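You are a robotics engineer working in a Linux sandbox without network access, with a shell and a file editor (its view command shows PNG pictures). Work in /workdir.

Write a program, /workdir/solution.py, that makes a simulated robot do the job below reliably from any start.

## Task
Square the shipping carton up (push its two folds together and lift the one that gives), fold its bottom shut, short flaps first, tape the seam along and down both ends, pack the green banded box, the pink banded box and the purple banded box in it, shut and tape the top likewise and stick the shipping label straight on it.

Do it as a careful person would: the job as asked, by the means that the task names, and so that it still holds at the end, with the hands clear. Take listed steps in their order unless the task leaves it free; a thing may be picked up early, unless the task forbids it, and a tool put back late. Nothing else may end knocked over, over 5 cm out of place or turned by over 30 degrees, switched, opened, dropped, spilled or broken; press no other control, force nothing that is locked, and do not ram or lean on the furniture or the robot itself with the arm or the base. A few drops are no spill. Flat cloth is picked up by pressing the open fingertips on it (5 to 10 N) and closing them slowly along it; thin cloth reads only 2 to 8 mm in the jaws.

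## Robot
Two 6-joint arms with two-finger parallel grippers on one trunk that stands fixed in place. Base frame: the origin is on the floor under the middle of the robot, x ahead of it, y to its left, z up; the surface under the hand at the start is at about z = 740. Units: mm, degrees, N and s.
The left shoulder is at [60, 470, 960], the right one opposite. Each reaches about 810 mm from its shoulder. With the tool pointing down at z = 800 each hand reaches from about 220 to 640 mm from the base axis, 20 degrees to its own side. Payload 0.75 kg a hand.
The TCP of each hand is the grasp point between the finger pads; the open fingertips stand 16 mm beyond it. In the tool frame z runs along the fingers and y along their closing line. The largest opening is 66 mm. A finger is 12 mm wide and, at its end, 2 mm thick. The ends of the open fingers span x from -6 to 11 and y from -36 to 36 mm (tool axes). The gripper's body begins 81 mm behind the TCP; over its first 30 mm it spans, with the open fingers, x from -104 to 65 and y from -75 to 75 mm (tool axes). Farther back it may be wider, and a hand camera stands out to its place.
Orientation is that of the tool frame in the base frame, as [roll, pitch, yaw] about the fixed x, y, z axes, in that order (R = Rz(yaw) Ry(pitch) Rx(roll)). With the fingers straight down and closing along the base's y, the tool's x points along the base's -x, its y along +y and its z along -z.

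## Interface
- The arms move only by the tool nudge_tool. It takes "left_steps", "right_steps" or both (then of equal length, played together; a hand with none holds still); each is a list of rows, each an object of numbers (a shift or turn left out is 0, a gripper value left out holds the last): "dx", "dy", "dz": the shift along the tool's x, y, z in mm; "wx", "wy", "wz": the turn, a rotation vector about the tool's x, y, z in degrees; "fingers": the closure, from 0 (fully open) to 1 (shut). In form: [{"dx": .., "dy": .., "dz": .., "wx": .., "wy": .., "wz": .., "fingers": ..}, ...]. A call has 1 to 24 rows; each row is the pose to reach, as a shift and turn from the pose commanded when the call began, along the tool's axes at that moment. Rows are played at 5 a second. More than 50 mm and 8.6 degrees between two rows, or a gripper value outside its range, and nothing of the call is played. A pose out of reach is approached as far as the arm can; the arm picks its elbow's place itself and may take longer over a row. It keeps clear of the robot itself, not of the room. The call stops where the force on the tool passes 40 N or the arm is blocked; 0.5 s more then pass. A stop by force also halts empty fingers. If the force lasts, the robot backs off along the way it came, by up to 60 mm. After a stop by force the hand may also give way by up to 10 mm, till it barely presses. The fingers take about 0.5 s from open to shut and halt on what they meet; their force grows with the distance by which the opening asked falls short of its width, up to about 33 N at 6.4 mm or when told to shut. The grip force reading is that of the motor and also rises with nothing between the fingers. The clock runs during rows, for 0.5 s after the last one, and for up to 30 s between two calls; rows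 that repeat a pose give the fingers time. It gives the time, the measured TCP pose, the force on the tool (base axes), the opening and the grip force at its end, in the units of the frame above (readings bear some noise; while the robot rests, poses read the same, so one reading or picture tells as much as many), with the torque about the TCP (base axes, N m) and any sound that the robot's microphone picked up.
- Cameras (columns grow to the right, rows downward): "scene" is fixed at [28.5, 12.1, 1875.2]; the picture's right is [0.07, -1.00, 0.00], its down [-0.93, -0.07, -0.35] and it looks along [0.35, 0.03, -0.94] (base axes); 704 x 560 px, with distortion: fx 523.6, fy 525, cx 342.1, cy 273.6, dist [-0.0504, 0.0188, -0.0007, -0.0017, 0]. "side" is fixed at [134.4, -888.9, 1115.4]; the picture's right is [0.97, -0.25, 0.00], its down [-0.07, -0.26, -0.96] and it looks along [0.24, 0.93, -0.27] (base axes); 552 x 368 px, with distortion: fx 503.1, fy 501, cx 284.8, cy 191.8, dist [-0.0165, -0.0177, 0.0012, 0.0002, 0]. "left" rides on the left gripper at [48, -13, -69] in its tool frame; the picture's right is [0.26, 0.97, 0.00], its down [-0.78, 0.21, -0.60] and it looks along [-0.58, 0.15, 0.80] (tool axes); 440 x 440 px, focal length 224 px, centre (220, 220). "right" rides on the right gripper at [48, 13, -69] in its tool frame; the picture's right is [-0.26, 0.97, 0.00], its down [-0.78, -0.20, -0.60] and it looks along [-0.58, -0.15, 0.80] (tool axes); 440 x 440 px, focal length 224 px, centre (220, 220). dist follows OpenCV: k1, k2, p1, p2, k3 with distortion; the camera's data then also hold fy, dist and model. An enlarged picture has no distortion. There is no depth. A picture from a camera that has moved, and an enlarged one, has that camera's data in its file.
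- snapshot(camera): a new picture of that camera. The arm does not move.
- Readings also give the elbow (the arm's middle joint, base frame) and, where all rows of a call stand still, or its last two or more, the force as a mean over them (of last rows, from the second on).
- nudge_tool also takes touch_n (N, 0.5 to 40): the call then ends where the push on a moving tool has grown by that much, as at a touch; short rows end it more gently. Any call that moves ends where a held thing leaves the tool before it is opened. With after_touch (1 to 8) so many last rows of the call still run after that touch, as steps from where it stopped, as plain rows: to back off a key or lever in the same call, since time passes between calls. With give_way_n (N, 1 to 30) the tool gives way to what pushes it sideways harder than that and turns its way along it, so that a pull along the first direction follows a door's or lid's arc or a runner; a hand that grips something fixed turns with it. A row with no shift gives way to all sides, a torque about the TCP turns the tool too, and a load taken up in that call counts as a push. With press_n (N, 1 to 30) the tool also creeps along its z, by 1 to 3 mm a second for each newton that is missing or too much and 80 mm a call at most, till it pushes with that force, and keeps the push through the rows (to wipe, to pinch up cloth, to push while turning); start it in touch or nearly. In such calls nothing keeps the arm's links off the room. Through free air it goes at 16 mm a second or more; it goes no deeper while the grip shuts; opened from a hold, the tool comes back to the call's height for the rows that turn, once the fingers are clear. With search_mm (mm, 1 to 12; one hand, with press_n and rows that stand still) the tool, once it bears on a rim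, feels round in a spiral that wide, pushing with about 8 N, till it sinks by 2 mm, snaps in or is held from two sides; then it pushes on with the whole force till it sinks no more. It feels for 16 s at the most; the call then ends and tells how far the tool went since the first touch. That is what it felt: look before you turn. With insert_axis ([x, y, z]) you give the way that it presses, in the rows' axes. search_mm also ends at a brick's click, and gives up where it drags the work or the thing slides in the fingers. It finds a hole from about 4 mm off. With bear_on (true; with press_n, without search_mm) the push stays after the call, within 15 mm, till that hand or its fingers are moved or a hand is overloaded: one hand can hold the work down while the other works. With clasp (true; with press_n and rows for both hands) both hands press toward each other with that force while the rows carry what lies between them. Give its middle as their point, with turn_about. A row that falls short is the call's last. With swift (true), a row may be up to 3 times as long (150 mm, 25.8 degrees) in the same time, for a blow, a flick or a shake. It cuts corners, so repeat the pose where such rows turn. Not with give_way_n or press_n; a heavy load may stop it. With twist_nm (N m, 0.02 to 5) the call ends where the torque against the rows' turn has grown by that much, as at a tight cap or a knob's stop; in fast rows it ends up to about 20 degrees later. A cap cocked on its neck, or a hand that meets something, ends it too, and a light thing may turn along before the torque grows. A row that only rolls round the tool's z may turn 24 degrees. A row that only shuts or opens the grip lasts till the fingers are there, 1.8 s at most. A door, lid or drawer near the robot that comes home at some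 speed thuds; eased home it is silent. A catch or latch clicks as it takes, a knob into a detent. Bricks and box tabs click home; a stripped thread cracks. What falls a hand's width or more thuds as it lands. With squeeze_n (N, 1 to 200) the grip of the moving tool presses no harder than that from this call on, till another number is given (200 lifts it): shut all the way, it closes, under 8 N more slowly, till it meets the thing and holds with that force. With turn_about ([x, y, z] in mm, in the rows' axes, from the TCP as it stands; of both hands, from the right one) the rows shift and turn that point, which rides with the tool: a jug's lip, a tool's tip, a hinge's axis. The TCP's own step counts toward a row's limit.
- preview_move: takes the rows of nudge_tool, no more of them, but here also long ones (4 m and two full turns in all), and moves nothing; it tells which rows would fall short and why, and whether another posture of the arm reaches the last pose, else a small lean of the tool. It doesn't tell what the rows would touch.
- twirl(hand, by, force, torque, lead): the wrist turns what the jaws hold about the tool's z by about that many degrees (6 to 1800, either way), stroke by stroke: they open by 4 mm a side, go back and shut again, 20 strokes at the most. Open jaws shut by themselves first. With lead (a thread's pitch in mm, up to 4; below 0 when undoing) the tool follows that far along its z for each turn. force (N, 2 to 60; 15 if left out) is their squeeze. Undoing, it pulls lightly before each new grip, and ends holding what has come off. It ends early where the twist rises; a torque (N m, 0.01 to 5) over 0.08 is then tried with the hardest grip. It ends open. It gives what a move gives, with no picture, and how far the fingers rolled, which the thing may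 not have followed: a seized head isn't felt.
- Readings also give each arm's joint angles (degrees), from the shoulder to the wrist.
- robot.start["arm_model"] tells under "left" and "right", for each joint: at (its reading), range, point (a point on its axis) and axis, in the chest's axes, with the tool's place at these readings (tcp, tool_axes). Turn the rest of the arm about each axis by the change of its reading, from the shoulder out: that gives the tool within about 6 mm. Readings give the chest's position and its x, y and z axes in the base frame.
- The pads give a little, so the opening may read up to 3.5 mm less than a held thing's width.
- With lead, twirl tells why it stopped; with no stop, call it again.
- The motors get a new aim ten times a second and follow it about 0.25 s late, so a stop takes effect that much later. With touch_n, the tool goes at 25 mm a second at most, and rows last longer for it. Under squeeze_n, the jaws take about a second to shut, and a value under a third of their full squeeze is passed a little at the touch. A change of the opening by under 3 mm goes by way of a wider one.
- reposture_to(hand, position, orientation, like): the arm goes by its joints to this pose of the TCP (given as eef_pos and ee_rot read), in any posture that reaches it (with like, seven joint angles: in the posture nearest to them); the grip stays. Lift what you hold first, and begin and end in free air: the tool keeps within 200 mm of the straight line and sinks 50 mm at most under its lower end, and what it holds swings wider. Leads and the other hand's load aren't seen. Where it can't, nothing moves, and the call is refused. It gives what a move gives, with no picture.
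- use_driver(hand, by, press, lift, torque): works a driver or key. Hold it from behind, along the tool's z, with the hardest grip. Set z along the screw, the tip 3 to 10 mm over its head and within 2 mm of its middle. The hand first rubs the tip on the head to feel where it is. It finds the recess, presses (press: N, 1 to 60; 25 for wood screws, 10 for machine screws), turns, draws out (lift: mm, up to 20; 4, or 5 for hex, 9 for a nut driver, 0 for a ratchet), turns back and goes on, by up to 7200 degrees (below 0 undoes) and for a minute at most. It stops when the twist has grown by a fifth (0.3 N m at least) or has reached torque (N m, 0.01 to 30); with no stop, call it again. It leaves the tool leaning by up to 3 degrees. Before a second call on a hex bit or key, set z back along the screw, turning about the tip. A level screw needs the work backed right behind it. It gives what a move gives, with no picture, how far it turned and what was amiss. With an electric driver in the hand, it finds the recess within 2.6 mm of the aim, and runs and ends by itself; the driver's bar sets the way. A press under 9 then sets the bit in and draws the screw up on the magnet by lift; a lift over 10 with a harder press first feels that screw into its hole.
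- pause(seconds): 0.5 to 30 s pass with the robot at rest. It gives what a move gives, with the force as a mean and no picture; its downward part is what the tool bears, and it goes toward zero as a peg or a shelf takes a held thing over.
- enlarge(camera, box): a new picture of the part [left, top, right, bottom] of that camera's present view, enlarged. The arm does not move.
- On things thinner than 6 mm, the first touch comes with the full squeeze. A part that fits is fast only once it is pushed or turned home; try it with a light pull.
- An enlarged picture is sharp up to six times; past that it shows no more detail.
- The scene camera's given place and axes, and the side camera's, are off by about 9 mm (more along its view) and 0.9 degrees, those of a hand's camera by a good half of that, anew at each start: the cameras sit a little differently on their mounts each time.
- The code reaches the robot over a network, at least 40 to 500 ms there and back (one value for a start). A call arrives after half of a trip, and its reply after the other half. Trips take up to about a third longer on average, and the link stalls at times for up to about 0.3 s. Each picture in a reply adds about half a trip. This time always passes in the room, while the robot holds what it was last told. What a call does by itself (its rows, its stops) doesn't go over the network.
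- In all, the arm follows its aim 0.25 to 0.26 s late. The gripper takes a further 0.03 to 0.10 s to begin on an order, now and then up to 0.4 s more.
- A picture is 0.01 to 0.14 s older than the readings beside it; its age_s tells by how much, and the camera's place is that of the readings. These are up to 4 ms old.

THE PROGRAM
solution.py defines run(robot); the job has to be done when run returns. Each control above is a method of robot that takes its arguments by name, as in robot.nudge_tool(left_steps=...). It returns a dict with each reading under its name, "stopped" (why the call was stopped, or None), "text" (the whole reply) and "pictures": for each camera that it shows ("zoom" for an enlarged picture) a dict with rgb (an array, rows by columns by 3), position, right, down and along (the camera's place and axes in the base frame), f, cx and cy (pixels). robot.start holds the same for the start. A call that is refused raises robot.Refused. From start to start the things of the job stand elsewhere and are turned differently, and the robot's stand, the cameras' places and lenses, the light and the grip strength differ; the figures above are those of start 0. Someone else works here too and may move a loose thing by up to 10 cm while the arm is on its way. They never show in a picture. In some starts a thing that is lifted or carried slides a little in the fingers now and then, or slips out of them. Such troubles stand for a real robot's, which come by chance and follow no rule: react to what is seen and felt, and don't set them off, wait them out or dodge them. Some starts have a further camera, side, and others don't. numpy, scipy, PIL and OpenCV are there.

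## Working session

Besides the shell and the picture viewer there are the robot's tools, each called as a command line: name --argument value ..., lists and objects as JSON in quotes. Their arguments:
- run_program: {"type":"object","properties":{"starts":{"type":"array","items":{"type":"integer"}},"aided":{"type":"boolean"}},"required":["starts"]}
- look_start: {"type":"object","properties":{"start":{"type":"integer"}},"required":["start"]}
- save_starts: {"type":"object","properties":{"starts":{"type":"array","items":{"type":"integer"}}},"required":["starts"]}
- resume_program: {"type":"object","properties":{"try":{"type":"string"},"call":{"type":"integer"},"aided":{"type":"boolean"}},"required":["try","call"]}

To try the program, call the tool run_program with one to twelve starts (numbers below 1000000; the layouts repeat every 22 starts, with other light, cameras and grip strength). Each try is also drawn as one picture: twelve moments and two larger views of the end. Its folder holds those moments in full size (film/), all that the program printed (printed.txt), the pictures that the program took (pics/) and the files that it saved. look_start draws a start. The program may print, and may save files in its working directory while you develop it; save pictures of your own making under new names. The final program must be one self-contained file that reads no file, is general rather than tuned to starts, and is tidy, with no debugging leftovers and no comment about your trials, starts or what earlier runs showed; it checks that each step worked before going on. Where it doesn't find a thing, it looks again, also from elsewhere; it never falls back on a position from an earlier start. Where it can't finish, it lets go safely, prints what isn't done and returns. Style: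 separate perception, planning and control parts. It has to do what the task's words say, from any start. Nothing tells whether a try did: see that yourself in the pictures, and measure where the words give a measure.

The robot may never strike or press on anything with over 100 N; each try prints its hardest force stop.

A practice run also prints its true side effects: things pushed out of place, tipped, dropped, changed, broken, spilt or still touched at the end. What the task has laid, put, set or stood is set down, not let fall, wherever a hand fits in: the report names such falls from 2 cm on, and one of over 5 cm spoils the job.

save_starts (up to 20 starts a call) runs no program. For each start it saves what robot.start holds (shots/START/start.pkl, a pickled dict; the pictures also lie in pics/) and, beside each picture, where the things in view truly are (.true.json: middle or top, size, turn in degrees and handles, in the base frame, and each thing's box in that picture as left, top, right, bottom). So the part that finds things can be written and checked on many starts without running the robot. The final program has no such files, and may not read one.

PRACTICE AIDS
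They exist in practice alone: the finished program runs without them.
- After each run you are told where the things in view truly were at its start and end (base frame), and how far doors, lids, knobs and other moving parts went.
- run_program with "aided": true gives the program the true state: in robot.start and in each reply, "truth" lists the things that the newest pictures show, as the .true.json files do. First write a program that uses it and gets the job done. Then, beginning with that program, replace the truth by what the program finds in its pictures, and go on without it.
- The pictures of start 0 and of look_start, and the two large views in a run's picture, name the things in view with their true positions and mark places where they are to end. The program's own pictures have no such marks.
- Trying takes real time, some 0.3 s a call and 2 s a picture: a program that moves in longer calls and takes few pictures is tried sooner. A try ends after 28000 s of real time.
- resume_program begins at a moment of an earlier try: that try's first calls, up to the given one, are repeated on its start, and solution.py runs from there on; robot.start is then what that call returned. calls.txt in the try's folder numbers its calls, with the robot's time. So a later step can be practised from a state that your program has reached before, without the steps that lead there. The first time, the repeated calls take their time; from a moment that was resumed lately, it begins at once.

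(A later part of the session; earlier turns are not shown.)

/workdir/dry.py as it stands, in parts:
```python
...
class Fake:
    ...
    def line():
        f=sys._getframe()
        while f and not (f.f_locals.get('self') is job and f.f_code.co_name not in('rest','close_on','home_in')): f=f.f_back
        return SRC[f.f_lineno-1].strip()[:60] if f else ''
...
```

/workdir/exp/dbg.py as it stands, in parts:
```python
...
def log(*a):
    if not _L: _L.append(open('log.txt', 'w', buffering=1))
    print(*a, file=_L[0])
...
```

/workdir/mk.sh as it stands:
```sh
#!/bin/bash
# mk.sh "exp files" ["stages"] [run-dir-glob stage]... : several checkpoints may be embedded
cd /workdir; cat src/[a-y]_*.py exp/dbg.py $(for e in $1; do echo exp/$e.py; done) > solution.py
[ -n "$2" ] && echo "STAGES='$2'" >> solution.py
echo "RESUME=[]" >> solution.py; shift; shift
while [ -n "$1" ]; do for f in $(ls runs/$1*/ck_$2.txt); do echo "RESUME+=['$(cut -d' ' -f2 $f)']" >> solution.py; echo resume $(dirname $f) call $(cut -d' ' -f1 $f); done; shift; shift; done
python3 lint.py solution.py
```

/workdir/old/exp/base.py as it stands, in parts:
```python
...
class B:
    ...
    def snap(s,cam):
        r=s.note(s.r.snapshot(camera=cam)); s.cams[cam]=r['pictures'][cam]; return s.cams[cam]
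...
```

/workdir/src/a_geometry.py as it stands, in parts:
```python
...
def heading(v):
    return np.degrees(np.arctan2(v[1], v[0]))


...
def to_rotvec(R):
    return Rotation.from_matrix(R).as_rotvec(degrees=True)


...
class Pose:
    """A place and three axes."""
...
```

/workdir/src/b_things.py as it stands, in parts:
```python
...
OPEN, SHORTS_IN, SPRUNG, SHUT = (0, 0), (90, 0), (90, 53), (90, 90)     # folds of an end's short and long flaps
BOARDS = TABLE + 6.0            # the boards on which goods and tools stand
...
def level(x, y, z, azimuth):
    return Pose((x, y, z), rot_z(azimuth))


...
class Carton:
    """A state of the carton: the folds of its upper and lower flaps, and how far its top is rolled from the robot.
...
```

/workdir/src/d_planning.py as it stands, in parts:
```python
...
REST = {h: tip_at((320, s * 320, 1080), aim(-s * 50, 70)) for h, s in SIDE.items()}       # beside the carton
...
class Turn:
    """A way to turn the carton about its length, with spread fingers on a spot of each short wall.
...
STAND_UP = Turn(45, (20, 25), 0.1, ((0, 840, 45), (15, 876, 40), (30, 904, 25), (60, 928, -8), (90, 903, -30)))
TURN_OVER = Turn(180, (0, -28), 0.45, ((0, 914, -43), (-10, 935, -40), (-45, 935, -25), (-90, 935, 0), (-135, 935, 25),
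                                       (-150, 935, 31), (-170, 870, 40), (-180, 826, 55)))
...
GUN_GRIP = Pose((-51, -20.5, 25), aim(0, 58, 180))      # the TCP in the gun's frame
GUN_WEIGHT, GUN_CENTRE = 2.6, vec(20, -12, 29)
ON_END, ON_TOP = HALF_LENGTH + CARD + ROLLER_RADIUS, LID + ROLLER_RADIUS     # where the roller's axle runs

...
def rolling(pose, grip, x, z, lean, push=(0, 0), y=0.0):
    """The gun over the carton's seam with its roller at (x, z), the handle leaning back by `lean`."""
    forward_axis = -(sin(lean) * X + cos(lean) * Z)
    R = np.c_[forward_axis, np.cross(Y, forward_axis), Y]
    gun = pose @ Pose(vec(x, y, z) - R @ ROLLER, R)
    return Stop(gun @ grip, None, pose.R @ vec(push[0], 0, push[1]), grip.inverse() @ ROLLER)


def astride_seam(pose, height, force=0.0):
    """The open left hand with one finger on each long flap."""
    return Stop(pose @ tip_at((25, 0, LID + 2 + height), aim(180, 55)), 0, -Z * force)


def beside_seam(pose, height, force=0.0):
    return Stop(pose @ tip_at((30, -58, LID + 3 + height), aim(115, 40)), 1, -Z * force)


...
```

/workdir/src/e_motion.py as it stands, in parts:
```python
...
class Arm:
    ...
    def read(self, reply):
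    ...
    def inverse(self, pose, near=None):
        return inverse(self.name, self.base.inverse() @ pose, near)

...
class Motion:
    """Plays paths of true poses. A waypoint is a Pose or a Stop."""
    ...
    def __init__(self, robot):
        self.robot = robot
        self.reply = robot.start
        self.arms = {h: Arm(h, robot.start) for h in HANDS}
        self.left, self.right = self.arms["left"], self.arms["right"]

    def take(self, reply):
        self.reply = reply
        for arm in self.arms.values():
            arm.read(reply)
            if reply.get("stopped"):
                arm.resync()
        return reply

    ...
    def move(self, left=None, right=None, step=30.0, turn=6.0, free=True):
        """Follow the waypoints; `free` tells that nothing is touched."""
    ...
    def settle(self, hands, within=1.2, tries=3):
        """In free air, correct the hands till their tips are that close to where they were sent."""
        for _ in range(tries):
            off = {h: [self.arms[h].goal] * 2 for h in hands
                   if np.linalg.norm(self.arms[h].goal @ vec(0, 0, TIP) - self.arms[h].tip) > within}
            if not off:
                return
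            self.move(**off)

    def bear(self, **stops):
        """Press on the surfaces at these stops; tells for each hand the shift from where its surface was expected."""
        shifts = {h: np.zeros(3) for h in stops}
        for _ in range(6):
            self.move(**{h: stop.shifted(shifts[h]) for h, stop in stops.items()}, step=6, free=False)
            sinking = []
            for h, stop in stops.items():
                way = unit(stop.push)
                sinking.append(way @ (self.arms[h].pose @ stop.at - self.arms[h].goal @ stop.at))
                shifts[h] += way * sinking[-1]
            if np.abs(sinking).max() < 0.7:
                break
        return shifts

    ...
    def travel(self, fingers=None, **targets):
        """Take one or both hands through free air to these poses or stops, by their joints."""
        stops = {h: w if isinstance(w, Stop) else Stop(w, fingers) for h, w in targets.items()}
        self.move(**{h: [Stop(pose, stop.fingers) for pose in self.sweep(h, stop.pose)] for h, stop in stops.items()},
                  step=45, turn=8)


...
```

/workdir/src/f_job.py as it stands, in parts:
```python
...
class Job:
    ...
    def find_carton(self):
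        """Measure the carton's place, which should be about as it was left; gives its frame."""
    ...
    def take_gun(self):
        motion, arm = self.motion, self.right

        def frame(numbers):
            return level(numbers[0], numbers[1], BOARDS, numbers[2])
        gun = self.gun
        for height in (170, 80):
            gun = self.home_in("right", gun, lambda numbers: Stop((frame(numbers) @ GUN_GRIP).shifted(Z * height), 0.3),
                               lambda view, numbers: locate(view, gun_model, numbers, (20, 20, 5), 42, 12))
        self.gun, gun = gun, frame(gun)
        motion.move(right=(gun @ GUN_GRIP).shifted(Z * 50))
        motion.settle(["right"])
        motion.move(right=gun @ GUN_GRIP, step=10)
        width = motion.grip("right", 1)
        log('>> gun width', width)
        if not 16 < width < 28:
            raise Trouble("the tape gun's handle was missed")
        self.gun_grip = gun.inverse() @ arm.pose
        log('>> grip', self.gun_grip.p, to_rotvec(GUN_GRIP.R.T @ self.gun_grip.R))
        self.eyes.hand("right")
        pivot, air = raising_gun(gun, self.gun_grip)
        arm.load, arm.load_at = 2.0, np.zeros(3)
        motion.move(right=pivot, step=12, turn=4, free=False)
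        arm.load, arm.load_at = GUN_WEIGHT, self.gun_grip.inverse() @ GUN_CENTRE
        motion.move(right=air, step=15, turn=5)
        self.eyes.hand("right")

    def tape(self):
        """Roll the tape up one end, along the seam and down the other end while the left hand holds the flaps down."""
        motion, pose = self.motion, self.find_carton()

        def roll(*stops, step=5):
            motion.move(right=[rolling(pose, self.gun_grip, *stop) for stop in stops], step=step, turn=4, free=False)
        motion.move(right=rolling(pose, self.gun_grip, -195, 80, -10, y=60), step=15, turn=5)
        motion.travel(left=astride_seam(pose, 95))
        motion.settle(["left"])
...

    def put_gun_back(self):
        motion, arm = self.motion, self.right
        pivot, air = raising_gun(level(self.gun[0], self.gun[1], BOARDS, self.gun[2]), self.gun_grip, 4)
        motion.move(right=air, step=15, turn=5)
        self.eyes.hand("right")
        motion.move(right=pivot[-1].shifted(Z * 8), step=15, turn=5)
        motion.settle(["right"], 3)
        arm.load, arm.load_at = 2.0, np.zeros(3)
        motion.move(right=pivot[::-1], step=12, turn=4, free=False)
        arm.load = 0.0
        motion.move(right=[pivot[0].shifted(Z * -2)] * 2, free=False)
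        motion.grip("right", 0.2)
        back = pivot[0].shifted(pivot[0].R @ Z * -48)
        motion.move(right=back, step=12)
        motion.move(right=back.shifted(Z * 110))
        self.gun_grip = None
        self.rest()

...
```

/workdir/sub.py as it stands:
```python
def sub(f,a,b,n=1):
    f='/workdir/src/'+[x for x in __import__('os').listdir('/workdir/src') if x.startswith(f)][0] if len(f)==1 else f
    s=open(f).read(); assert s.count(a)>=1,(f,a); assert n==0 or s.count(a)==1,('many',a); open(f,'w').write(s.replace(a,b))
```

View /workdir/tmp/v.png

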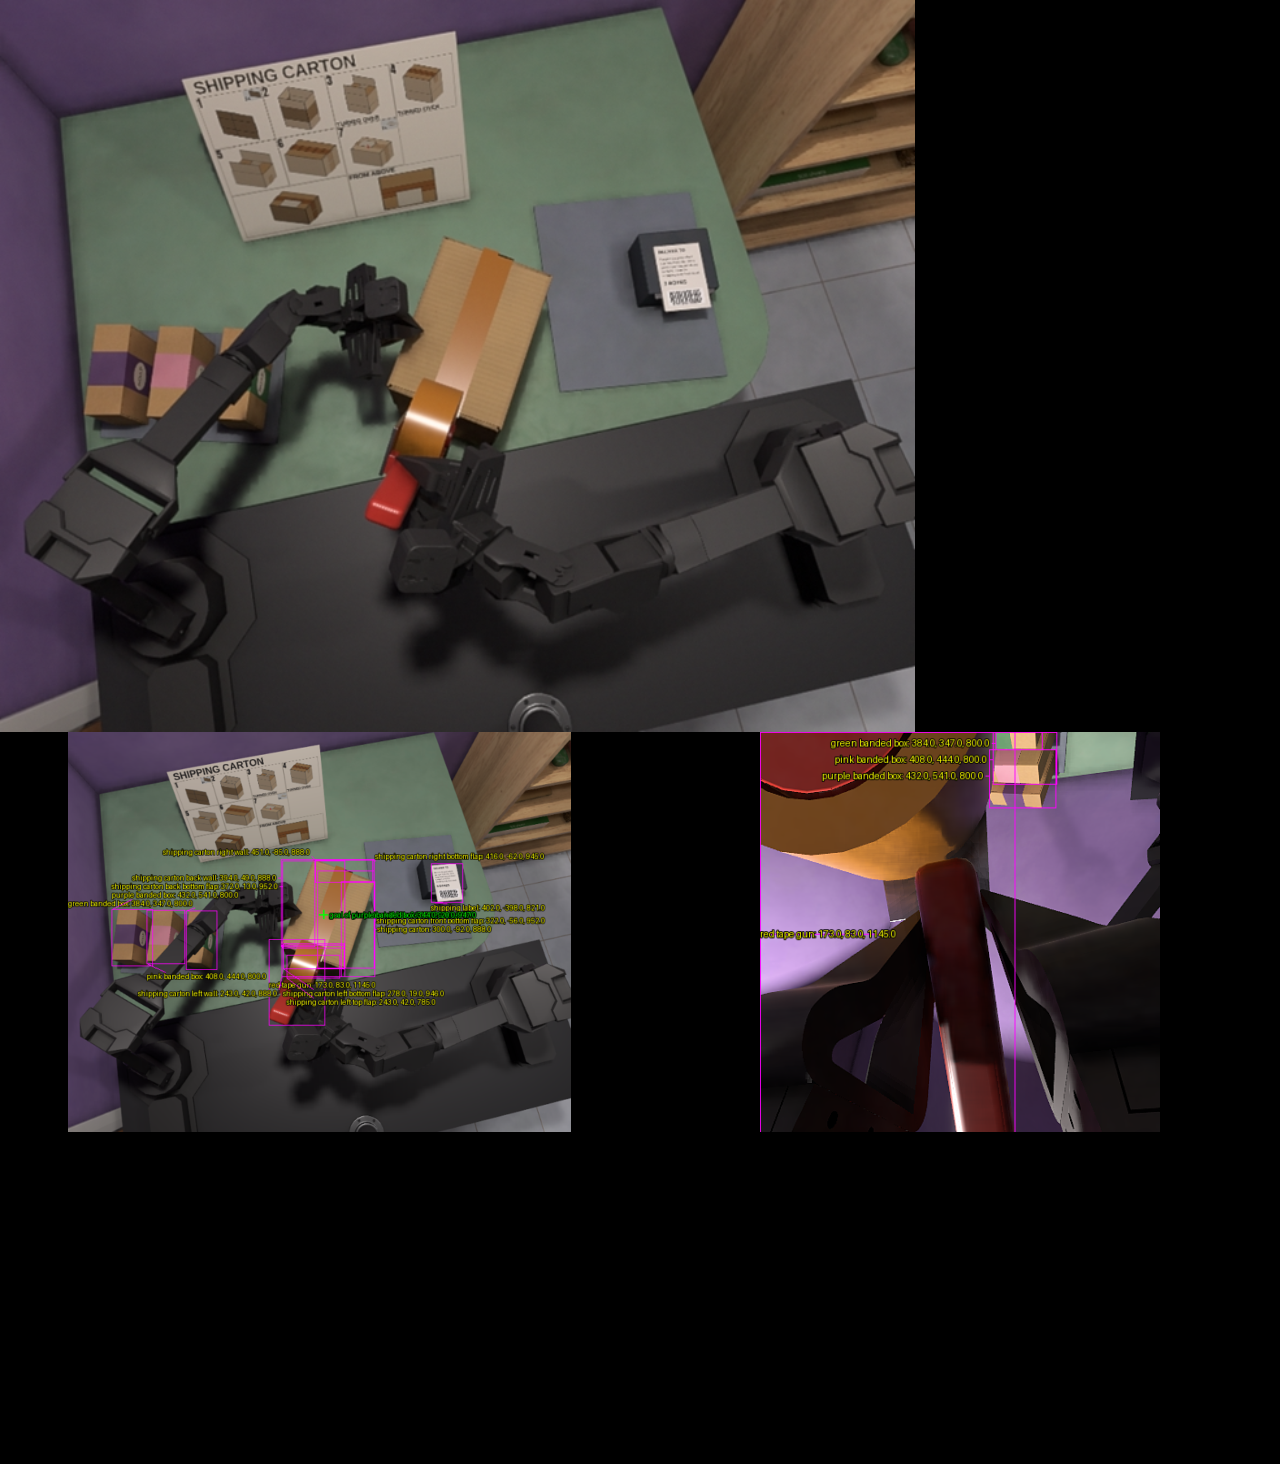

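```bash
cd /workdir
python3 - <<'E'
from sub import sub
s=open('src/f_job.py').read()
a=s.index('    def tape(self):'); b=s.index('    def put_gun_back')
s=s[:a]+'''    def roll(self, pose, *stops, step=5):
        """Take the gun's roller along these stops of `rolling`; gives the sounds heard."""
        first = len(self.motion.sounds)
        self.motion.move(right=[rolling(pose, self.gun_grip, *stop) for stop in stops], step=step, turn=4, free=False)
        return self.motion.sounds[first:]

    def tape_wall(self, pose, side, heights, lean):
        """Press the roller on an end wall, harder till the tape is heard to take, and roll it along."""
        for force in WALL_FORCES:
            heard = self.roll(pose, (side * ON_END, heights[0], lean, (-side * force, 0)), step=4)
            if "rip" in heard:
                break
        return heard + self.roll(pose, (side * ON_END, heights[1], lean, (-side * force, 0)))

    def tape(self):
        """Roll the tape up one end, along the seam and down the other end while the left hand holds the flaps down."""
        motion, pose = self.motion, self.find_carton()

        def hover(*stops, **options):
            motion.move(right=[rolling(pose, self.gun_grip, *stop, **options) for stop in stops], step=15, turn=5)

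        def press_lid(x, height, lean, force):
            stop = rolling(pose, self.gun_grip, x, height, lean, (0, -force))
            return height + motion.bear(2, right=stop)["right"][2]
        hover((-195, 80, -10), y=60)
        motion.travel(left=astride_seam(pose, 95))
        motion.settle(["left"], 2)
        motion.move(left=[astride_seam(pose, 32, 3), astride_seam(pose, 3, 8)], step=8, free=False)
        top = motion.bear(left=astride_seam(pose, 0, 18))["left"][2]
        self.carton = Carton(SHUT, self.carton.lower)
        hover((-165, 30, -10), (-160, 8, -15))
        motion.settle(["right"], 2)
        first = self.tape_wall(pose, -1, (12, 58), -15)
        mark = len(motion.sounds)
        self.roll(pose, (-ON_END, 62, -15, (1.2, 0)), (-134, 82, -12, (1.2, 0)), (-104, 88, -10), step=4)
        lid = press_lid(-104, ON_TOP, -10, 7)
        log('>> top', top, 'lid', lid)
        self.roll(pose, (-50, lid, -5, (0, -7)))
        motion.move(left=[astride_seam(pose, 0), astride_seam(pose, 40), beside_seam(pose, 31)], free=False)
        motion.bear(left=beside_seam(pose, top, 18))
        self.roll(pose, (20, lid, 16, (0, -7)))
        lid = press_lid(20, lid, 16, 7)
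        self.roll(pose, (112, lid, 40, (0, -6)))
        self.roll(pose, (120, lid + 1, 45, (0, -1)), (140, lid - 1, 52), (147, 62, 56), (145, 53, 56))
        seam = motion.sounds[mark:]
        motion.settle(["right"], 2)
        last = self.tape_wall(pose, 1, (53, -2), 56)
        log('>> lid', lid, 'heard', *[''.join(s[0] for s in part) + '|' for part in (first, seam, last)])
        self.roll(pose, (160, 0, 50), (170, 120, 30), step=10)
        motion.move(right=rolling(pose, self.gun_grip, -60, 120, 0))
        motion.move(left=[beside_seam(pose, top), beside_seam(pose, 70)], free=False)
        motion.travel(left=REST["left"])
        hover((-195, 120, -10), y=40)

'''+s[b:]
open('src/f_job.py','w').write(s)
sub('f','''        self.gun_grip = gun.inverse() @ arm.pose
        log('>> grip', self.gun_grip.p, to_rotvec(GUN_GRIP.R.T @ self.gun_grip.R))
''','''        self.gun_grip = Pose(gun.inverse() @ arm.pose.p * (1, 0, 1) + Y * GUN_GRIP.p[1], GUN_GRIP.R)
        gun = arm.pose @ self.gun_grip.inverse()
        gun = level(*gun.p[:2], BOARDS, heading(gun.R[:, 0]))
        log('>> grip', self.gun_grip.p)
''')
sub('d','''ON_END, ON_TOP = HALF''','''WALL_FORCES = (6.0, 7.0)                # the tape takes from about 4 N on; much more pries the fingers open
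ON_END, ON_TOP = HALF''')
sub('e','''        self.reply = reply
        for arm''','''        self.reply = reply
        self.sounds += [word.strip() for line in reply["text"].splitlines() if line.startswith("heard:")
                        for word in line[6:].split(",")]
        for arm''')
sub('e','''        self.reply = robot.start
''','''        self.reply, self.sounds = robot.start, []
''')
sub('e','def bear(self, **stops):','def bear(self, tries=6, **stops):')
sub('e','for _ in range(6):\n            self.move(**{h: stop.shifted','for _ in range(tries):\n            self.move(**{h: stop.shifted')
sub('d','TURN_OVER = Turn(180, (0, -28)','TURN_OVER = Turn(180, (0, -12)')
E
cat > exp/p2.py <<'E'
WATCH='flip'
_flip=Job.flip
def flip(s):
    Motion.ROWS=6; _flip(s); Motion.ROWS=24
Job.flip=flip
E
./mk.sh "watch p2" "" 056_start14 over
```

```text
resume runs/056_start14 call 128
```

```bash
cd /workdir && ls && wc -l src/*.py && cat src/a_*.py src/b_*.py
```

```text
dry.py
exp
kin.py
lg.sh
lint.py
mk.sh
mm.py
mont.py
off.py
old
pics
pv.sh
runs
shots
solution.py
src
start0
sub.py
tmp
tr.py
  164 src/a_geometry.py
  118 src/b_things.py
  264 src/c_perception.py
  319 src/d_planning.py
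  259 src/e_motion.py
  458 src/f_job.py
 1582 total
from functools import lru_cache

import cv2
import numpy as np
from scipy.optimize import least_squares
from scipy.spatial.transform import Rotation

# ---------------------------------------------------------------------------
# Geometry and kinematics (mm, degrees, base frame)
# ---------------------------------------------------------------------------
HANDS = ("left", "right")
X, Y, Z = np.eye(3)
TABLE = 740.0
TIP = 16.0                      # the fingertips beyond the TCP
UPPER_ARM = np.array([60.0, 0.0, 300.0])
FOREARM, WRIST = 300.0, 200.0
SHOULDER = {"left": np.array([60.0, 470.0, 960.0]), "right": np.array([60.0, -470.0, 960.0])}
MIRROR = {"left": -1.0, "right": 1.0}
JOINT_LOW = np.array([-175.0, -104.0, 2.0, -175.0, -105.0, -175.0])
JOINT_HIGH = np.array([175.0, 70.0, 178.0, 175.0, 126.0, 175.0])
FLANGE = np.array([[0.0, 0.0, 1.0], [0.0, 1.0, 0.0], [-1.0, 0.0, 0.0]])


class Trouble(Exception):
    """A step of the job could not be done."""


def vec(*values):
    return np.array(values, float)


def unit(v):
    return np.asarray(v, float) / np.linalg.norm(v)


def sin(deg):
    return np.sin(np.radians(deg))


def cos(deg):
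    return np.cos(np.radians(deg))


def heading(v):
    return np.degrees(np.arctan2(v[1], v[0]))


def wrap(deg, period=360.0):
    return (deg + period / 2) % period - period / 2


def rot_x(deg):
    c, s = cos(deg), sin(deg)
    return np.array([[1, 0, 0], [0, c, -s], [0, s, c]])


def rot_y(deg):
    c, s = cos(deg), sin(deg)
    return np.array([[c, 0, s], [0, 1, 0], [-s, 0, c]])


def rot_z(deg):
    c, s = cos(deg), sin(deg)
    return np.array([[c, -s, 0], [s, c, 0], [0, 0, 1]])


def from_rotvec(deg):
    return cv2.Rodrigues(np.radians(np.asarray(deg, float)))[0]


def to_rotvec(R):
    return Rotation.from_matrix(R).as_rotvec(degrees=True)


def aim(azimuth, down, roll=0.0):
    """Tool axes with the fingers toward an azimuth and so far below level; at roll 0 they close level."""
    return rot_z(azimuth) @ rot_y(90 + down) @ rot_z(roll)


class Pose:
    """A place and three axes."""

    def __init__(self, p=(0, 0, 0), R=None):
        self.p = np.array(p, float)
        self.R = np.eye(3) if R is None else np.array(R, float)

    def __matmul__(self, other):
        if isinstance(other, Pose):
            return Pose(self.p + self.R @ other.p, self.R @ other.R)
        return self.p + np.asarray(other, float) @ self.R.T

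    def inverse(self):
        return Pose(-self.R.T @ self.p, self.R.T)

    def shifted(self, d):
        return Pose(self.p + np.asarray(d, float), self.R)

    def turned(self, R, about):
        return Pose(np.asarray(about) + R @ (self.p - about), R @ self.R)

    def toward(self, other, t):
        return Pose(self.p + (other.p - self.p) * t, self.R @ from_rotvec(to_rotvec(self.R.T @ other.R) * t))

    def gap(self, other):
        return np.linalg.norm(other.p - self.p), np.linalg.norm(to_rotvec(self.R.T @ other.R))


def tip_at(point, R, across=0.0):
    """The TCP pose that puts the fingertips (or the point `across` mm along the tool's y) on a point."""
    return Pose(np.asarray(point, float) - R @ vec(0, across, TIP), R)


def arm_points(hand, q):
    """The elbow, the wrist's centre and the tool's axes."""
    s = MIRROR[hand]
    upper = rot_z(s * q[0]) @ rot_y(q[1])
    fore = upper @ rot_y(q[2] - 90)
    elbow = SHOULDER[hand] + upper @ UPPER_ARM
    return elbow, elbow + fore[:, 0] * FOREARM, fore @ rot_x(s * q[3]) @ rot_y(q[4]) @ rot_x(s * q[5]) @ FLANGE


def forward(hand, q):
    _, wrist, R = arm_points(hand, q)
    return Pose(wrist + WRIST * R[:, 2], R)


def flip_wrist(q):
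    return q * vec(1, 1, 1, 1, -1, 1) + vec(0, 0, 0, 180, 0, 180)


def inverse(hand, pose, near=None):
    """The joint angles for a TCP pose, in the posture nearest to `near`; None beyond the arm's length."""
    w = pose.p - WRIST * pose.R[:, 2] - SHOULDER[hand]
    flat, reach, upper = np.hypot(w[0], w[1]), np.linalg.norm(w), np.linalg.norm(UPPER_ARM)
    c = (reach ** 2 + upper ** 2 - FOREARM ** 2) / (2 * reach * upper)
    if abs(c) > 1:
        return None
    rise = np.degrees(np.arctan2(w[2], flat) + np.arccos(c))
    slope = heading((flat - upper * cos(rise), w[2] - upper * sin(rise)))
    lean = 90 - rise - heading((UPPER_ARM[2], UPPER_ARM[0]))
    M = (rot_z(heading(w)) @ rot_y(-slope)).T @ pose.R @ FLANGE.T
    s = MIRROR[hand]
    q = vec(s * heading(w), lean, 90 - slope - lean, s * heading((-M[2, 0], M[1, 0])),
            np.degrees(np.arccos(np.clip(M[0, 0], -1, 1))), s * heading((M[0, 2], M[0, 1])))
    if near is None:
        return q
    options = [near + wrap(c - near) for c in (q, flip_wrist(q))]
    return min(options, key=lambda c: np.abs(c - near).sum())


def jacobian(hand, q, point):
    """How a point that rides with the tool moves (mm) for one radian at each joint."""
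    s = MIRROR[hand]
    elbow, wrist, R = arm_points(hand, q)
    level, along = rot_z(s * q[0]) @ Y, (wrist - elbow) / FOREARM
    bend = from_rotvec(along * s * q[3]) @ level
    joints = ((s * Z, SHOULDER[hand]), (level, SHOULDER[hand]), (level, elbow),
              (s * along, wrist), (bend, wrist), (s * R[:, 2], wrist))
    return np.array([np.cross(axis, point - origin) for axis, origin in joints]).T


def joint_margin(q):
    return -180.0 if q is None else min((q - JOINT_LOW).min(), (JOINT_HIGH - q).min())



# ---------------------------------------------------------------------------
# The things of the job, each as a list of convex solids (arrays of corners)
# ---------------------------------------------------------------------------
CARD = 3.5                      # thickness of the carton's board
HALF_LENGTH, HALF_WIDTH = 120.0, 82.5       # inside the walls
SHORT_HINGE, LONG_HINGE, FLAP = 60.7, 64.5, 84.0
LID = LONG_HINGE + CARD / 2     # from the carton's middle to a shut end's outer face
FLAT_SHEAR = 2.0
OPEN, SHORTS_IN, SPRUNG, SHUT = (0, 0), (90, 0), (90, 53), (90, 90)     # folds of an end's short and long flaps
BOARDS = TABLE + 6.0            # the boards on which goods and tools stand
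BOX = vec(146.0, 56.0, 108.0)
BAND = 29.0                     # half the width of a box's band
LABEL = vec(114.0, 76.0)
FEEDER_TOP = 821.0
ROLLER, NOSE = vec(137, -54, 29), vec(147, -54, 0)      # of the tape gun, as it lies on its board
ROLLER_RADIUS = 13.0


def block(xs, ys, zs):
    return np.array([(x, y, z) for x in xs for y in ys for z in zs], float)


def drum(centre, radius, zs):
    return np.array([(centre[0] + radius * cos(a), centre[1] + radius * sin(a), z)
                     for a in range(0, 360, 12) for z in zs])


def level(x, y, z, azimuth):
    return Pose((x, y, z), rot_z(azimuth))


@lru_cache(maxsize=64)
def carton_solids(shear=90.0, upper=(0, 0), lower=(0, 0)):
    """Walls and flaps about the carton's middle, x along the long walls and z through the open ends.

    `shear` is the angle between the walls; `upper` and `lower` tell how far the (short, long) flaps are folded in.
    """
    side = vec(-cos(shear), sin(shear), 0) * HALF_WIDTH
    corners = [X * HALF_LENGTH - side, X * HALF_LENGTH + side, side - X * HALF_LENGTH, -side - X * HALF_LENGTH]
    solids = []
    for k in range(4):
        a, b = corners[k], corners[(k + 1) % 4]
        half, hinge = np.linalg.norm(b - a) / 2, (SHORT_HINGE, LONG_HINGE)[k % 2]
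        wall = level(*(a + b) / 2, heading(b - a) - 90)
        solids.append(wall @ block((0, CARD), (-half - CARD / 2, half + CARD / 2), (-hinge, hinge)))
        for end, folds in ((1, upper), (-1, lower)):
            flap = wall @ Pose((CARD / 2, 0, end * hinge), rot_y(-end * folds[k % 2]))
            solids.append(flap @ block((-CARD / 2, CARD / 2), (1.5 - half, half - 1.5), (0, end * FLAP)))
    return solids


def placed(pose, solids):
    return [pose @ solid for solid in solids]


class Carton:
    """A state of the carton: the folds of its upper and lower flaps, and how far its top is rolled from the robot.

    Its place on the table is given by four numbers: x, y, azimuth and shear.
    """

    def __init__(self, upper, lower, roll=0.0):
        self.upper, self.lower, self.roll = upper, lower, roll

    def solids(self, shear):
        return np.array(carton_solids(shear, self.upper, self.lower)) @ rot_x(self.roll).T

    def pose(self, place):
        """The level frame at the carton's middle."""
        return level(place[0], place[1], TABLE - self.solids(place[3])[..., 2].min(), place[2])

    def model(self, place):
        return self.pose(place) @ self.solids(place[3])


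SLEEVE = Carton(OPEN, OPEN, 90)         # as it is delivered


GUN_SOLIDS = [np.vstack([block((-152, -30), (-30.5, -10.5), (16, 42)), block((-156, -27), (-26.5, -14.5), (12, 46))]),
              drum((33, 6.5), 54, (6, 54))]
BOX_TOP = [block((-half, half), (-BOX[1] / 2, BOX[1] / 2), (BOX[2],)) for half in (BOX[0] / 2, BAND)]
LABEL_FACE = [block((-LABEL[0] / 2, LABEL[0] / 2), (-LABEL[1] / 2, LABEL[1] / 2), (0,))]


def hand_solids(width):
    """The fingers, the gripper's body and its cameras in the tool frame."""
    fingers = [np.vstack([block((-3, 12), (s * (width / 2 - 1), s * (width / 2 + 4)), (TIP + 1,)),
                          block((-30, 30), (s * (width / 2 - 1), s * (width / 2 + 42)), (-59, -70))]) for s in (1, -1)]
    return fingers + [block((-35, 35), (-76, 76), (-81, -125)), block((35, 65), (-26, 26), (-60, -100)),
                      block((-104, -35), (-22, 22), (-96, -140))]


class Obstacle:
    """A level block, for keeping clear of it."""

    def __init__(self, pose, xs, ys, top):
        self.pose, self.low, self.high = pose, vec(xs[0], ys[0], -np.inf), vec(xs[1], ys[1], top - pose.p[2])

    def distance(self, points):
        local = (points - self.pose.p) @ self.pose.R
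        beyond = np.maximum(self.low - local, local - self.high)
        return (np.linalg.norm(np.maximum(beyond, 0), axis=-1) + np.minimum(beyond.max(axis=-1), 0)).min(axis=-1)


ROBOT_PLATE = Obstacle(Pose(), (-500, 190), (-700, 700), 800)


def obstacles(boxes, gun, label):
    """What stands round the carton's working space, from the (x, y, azimuth) of the boxes, the gun and the label."""
    frames = [level(x, y, 0, azimuth) for x, y, azimuth in boxes]
    gun, label = (level(x, y, 0, azimuth) for x, y, azimuth in (gun, label))
    return ([Obstacle(frame, (-73, 73), (-28, 28), BOARDS + BOX[2]) for frame in frames]
            + [Obstacle(frame, (-95, 95), (-50, 50), BOARDS) for frame in frames]
            + [Obstacle(gun @ level(33, 6.5, 0, turn), (-54, 54), (-22, 22), 804) for turn in (0, 45, 90, 135)]
            + [Obstacle(gun, (-156, -27), (-32, -9), 792), Obstacle(label, (-160, 190), (-75, 209), BOARDS),
               ROBOT_PLATE])
```

resume_program --try "056_start14" --call 128 --aided true

```text
start 14: the program ran to its end; ended at 638 s after 187 calls; force stops 1, the hardest at 47 N; side effects: parcel left top is still touched; parcel back top is still touched; picture: runs/058_start14/film.png
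truly, at the start (base frame, mm): shipping carton middle [378.0, 113.0, 742.0], turned -90.0 degrees; green banded box middle [517.0, 448.0, 800.0], turned 81.0 degrees; shipping carton inside top [319.0, 113.0, 826.0], turned -90.0 degrees; pink banded box middle [418.0, 461.0, 800.0], turned 83.0 degrees; purple banded box middle [319.0, 473.0, 800.0], turned 85.0 degrees; shipping label middle [413.0, -417.0, 821.0], turned -90.0 degrees; shipping carton back bottom flap middle [271.0, -52.0, 751.0], turned to 0.0 degrees (shut 90.0, open 0.0); shipping carton back wall middle [378.0, -52.0, 751.0], turned to 178.0 degrees (shut 90.0, open 0.0); shipping carton right bottom flap middle [275.0, -90.0, 745.0], turned to -0.0 degrees (shut 90.0, open 0.0); shipping carton front bottom flap middle [271.0, 113.0, 742.0], turned to 0.0 degrees (shut 90.0, open 0.0); goods board middle [418.0, 461.0, 743.0], turned 83.0 degrees; shipping carton left bottom flap middle [275.0, 151.0, 749.0], turned to 0.0 degrees (shut 90.0, open 0.0); shipping carton right wall middle [378.0, -90.0, 745.0], turned to 2.0 degrees (shut 90.0, open 0.0); shipping carton left wall middle [378.0, 150.0, 749.0], turned to 2.0 degrees (shut 90.0, open 0.0); shipping carton back top flap middle [485.0, -52.0, 751.0], turned to 0.0 degrees (shut 90.0, open 0.0); shipping carton front top flap middle [485.0, 113.0, 742.0], turned to 0.0 degrees (shut 90.0, open 0.0)
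truly, at the end (base frame, mm): shipping carton middle [441.0, 96.0, 806.0], turned -92.0 degrees; green banded box middle [364.0, 19.0, 801.0], turned -1.0 degrees; shipping carton inside top [357.0, 99.0, 748.0], turned -92.0 degrees; pink banded box middle [363.0, 187.0, 801.0], turned 1.0 degrees; purple banded box middle [362.0, 99.0, 798.0], turned -2.0 degrees; shipping label middle [413.0, -417.0, 821.0], turned -90.0 degrees; shipping carton back top flap middle [308.0, 94.0, 893.0], turned to 58.5 degrees (shut 90.0, open 0.0); shipping carton left top flap middle [360.0, 175.0, 865.0], turned to 93.1 degrees (shut 90.0, open 0.0); shipping carton right top flap middle [353.0, 16.0, 868.0], turned to 89.0 degrees (shut 90.0, open 0.0); shipping carton left wall middle [360.0, 217.0, 806.0], turned to 87.7 degrees (shut 90.0, open 0.0); shipping carton front top flap middle [441.0, 96.0, 913.0], turned to 0.2 degrees (shut 90.0, open 0.0); shipping carton back wall middle [272.0, 95.0, 806.0], turned to 92.3 degrees (shut 90.0, open 0.0); shipping carton right wall middle [353.0, -26.0, 806.0], turned to 87.7 degrees (shut 90.0, open 0.0); shipping carton left bottom flap middle [360.0, 175.0, 745.0], turned to 89.8 degrees (shut 90.0, open 0.0); shipping carton back bottom flap middle [314.0, 93.0, 742.0], turned to 90.1 degrees (shut 90.0, open 0.0); shipping carton right bottom flap middle [353.0, 16.0, 745.0], turned to 89.8 degrees (shut 90.0, open 0.0)
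truly, parts that move: shipping carton back bottom flap turns from 90 (shut) to 0 (open) degrees: 0 at the start, 0 to 90.4 on the way, 90.1 at the end; shipping carton back wall turns from 90 (shut) to 0 (open) degrees: 178 at the start, 45 to 178 on the way, 92.3 at the end; shipping carton right bottom flap turns from 90 (shut) to 0 (open) degrees: -0 at the start, -0 to 151.9 on the way, 89.8 at the end; shipping carton front bottom flap turns from 90 (shut) to 0 (open) degrees: 0 at the start, 0 to 90.5 on the way, 90.1 at the end; shipping carton left bottom flap turns from 90 (shut) to 0 (open) degrees: 0 at the start, 0 to 157.1 on the way, 89.8 at the end; shipping carton right wall turns from 90 (shut) to 0 (open) degrees: 2 at the start, 2 to 135 on the way, 87.7 at the end; shipping carton left wall turns from 90 (shut) to 0 (open) degrees: 2 at the start, 2 to 135 on the way, 87.7 at the end; shipping carton back top flap turns from 90 (shut) to 0 (open) degrees: 0 at the start, -1.5 to 58.5 on the way, 58.5 at the end
TROUBLE in fold_top the robot stopped (stopped in row 2 (left hand): the force on the tool passed its limit at 47 N (the readings are from after the stop); the commanded pose is now the measured one)
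```

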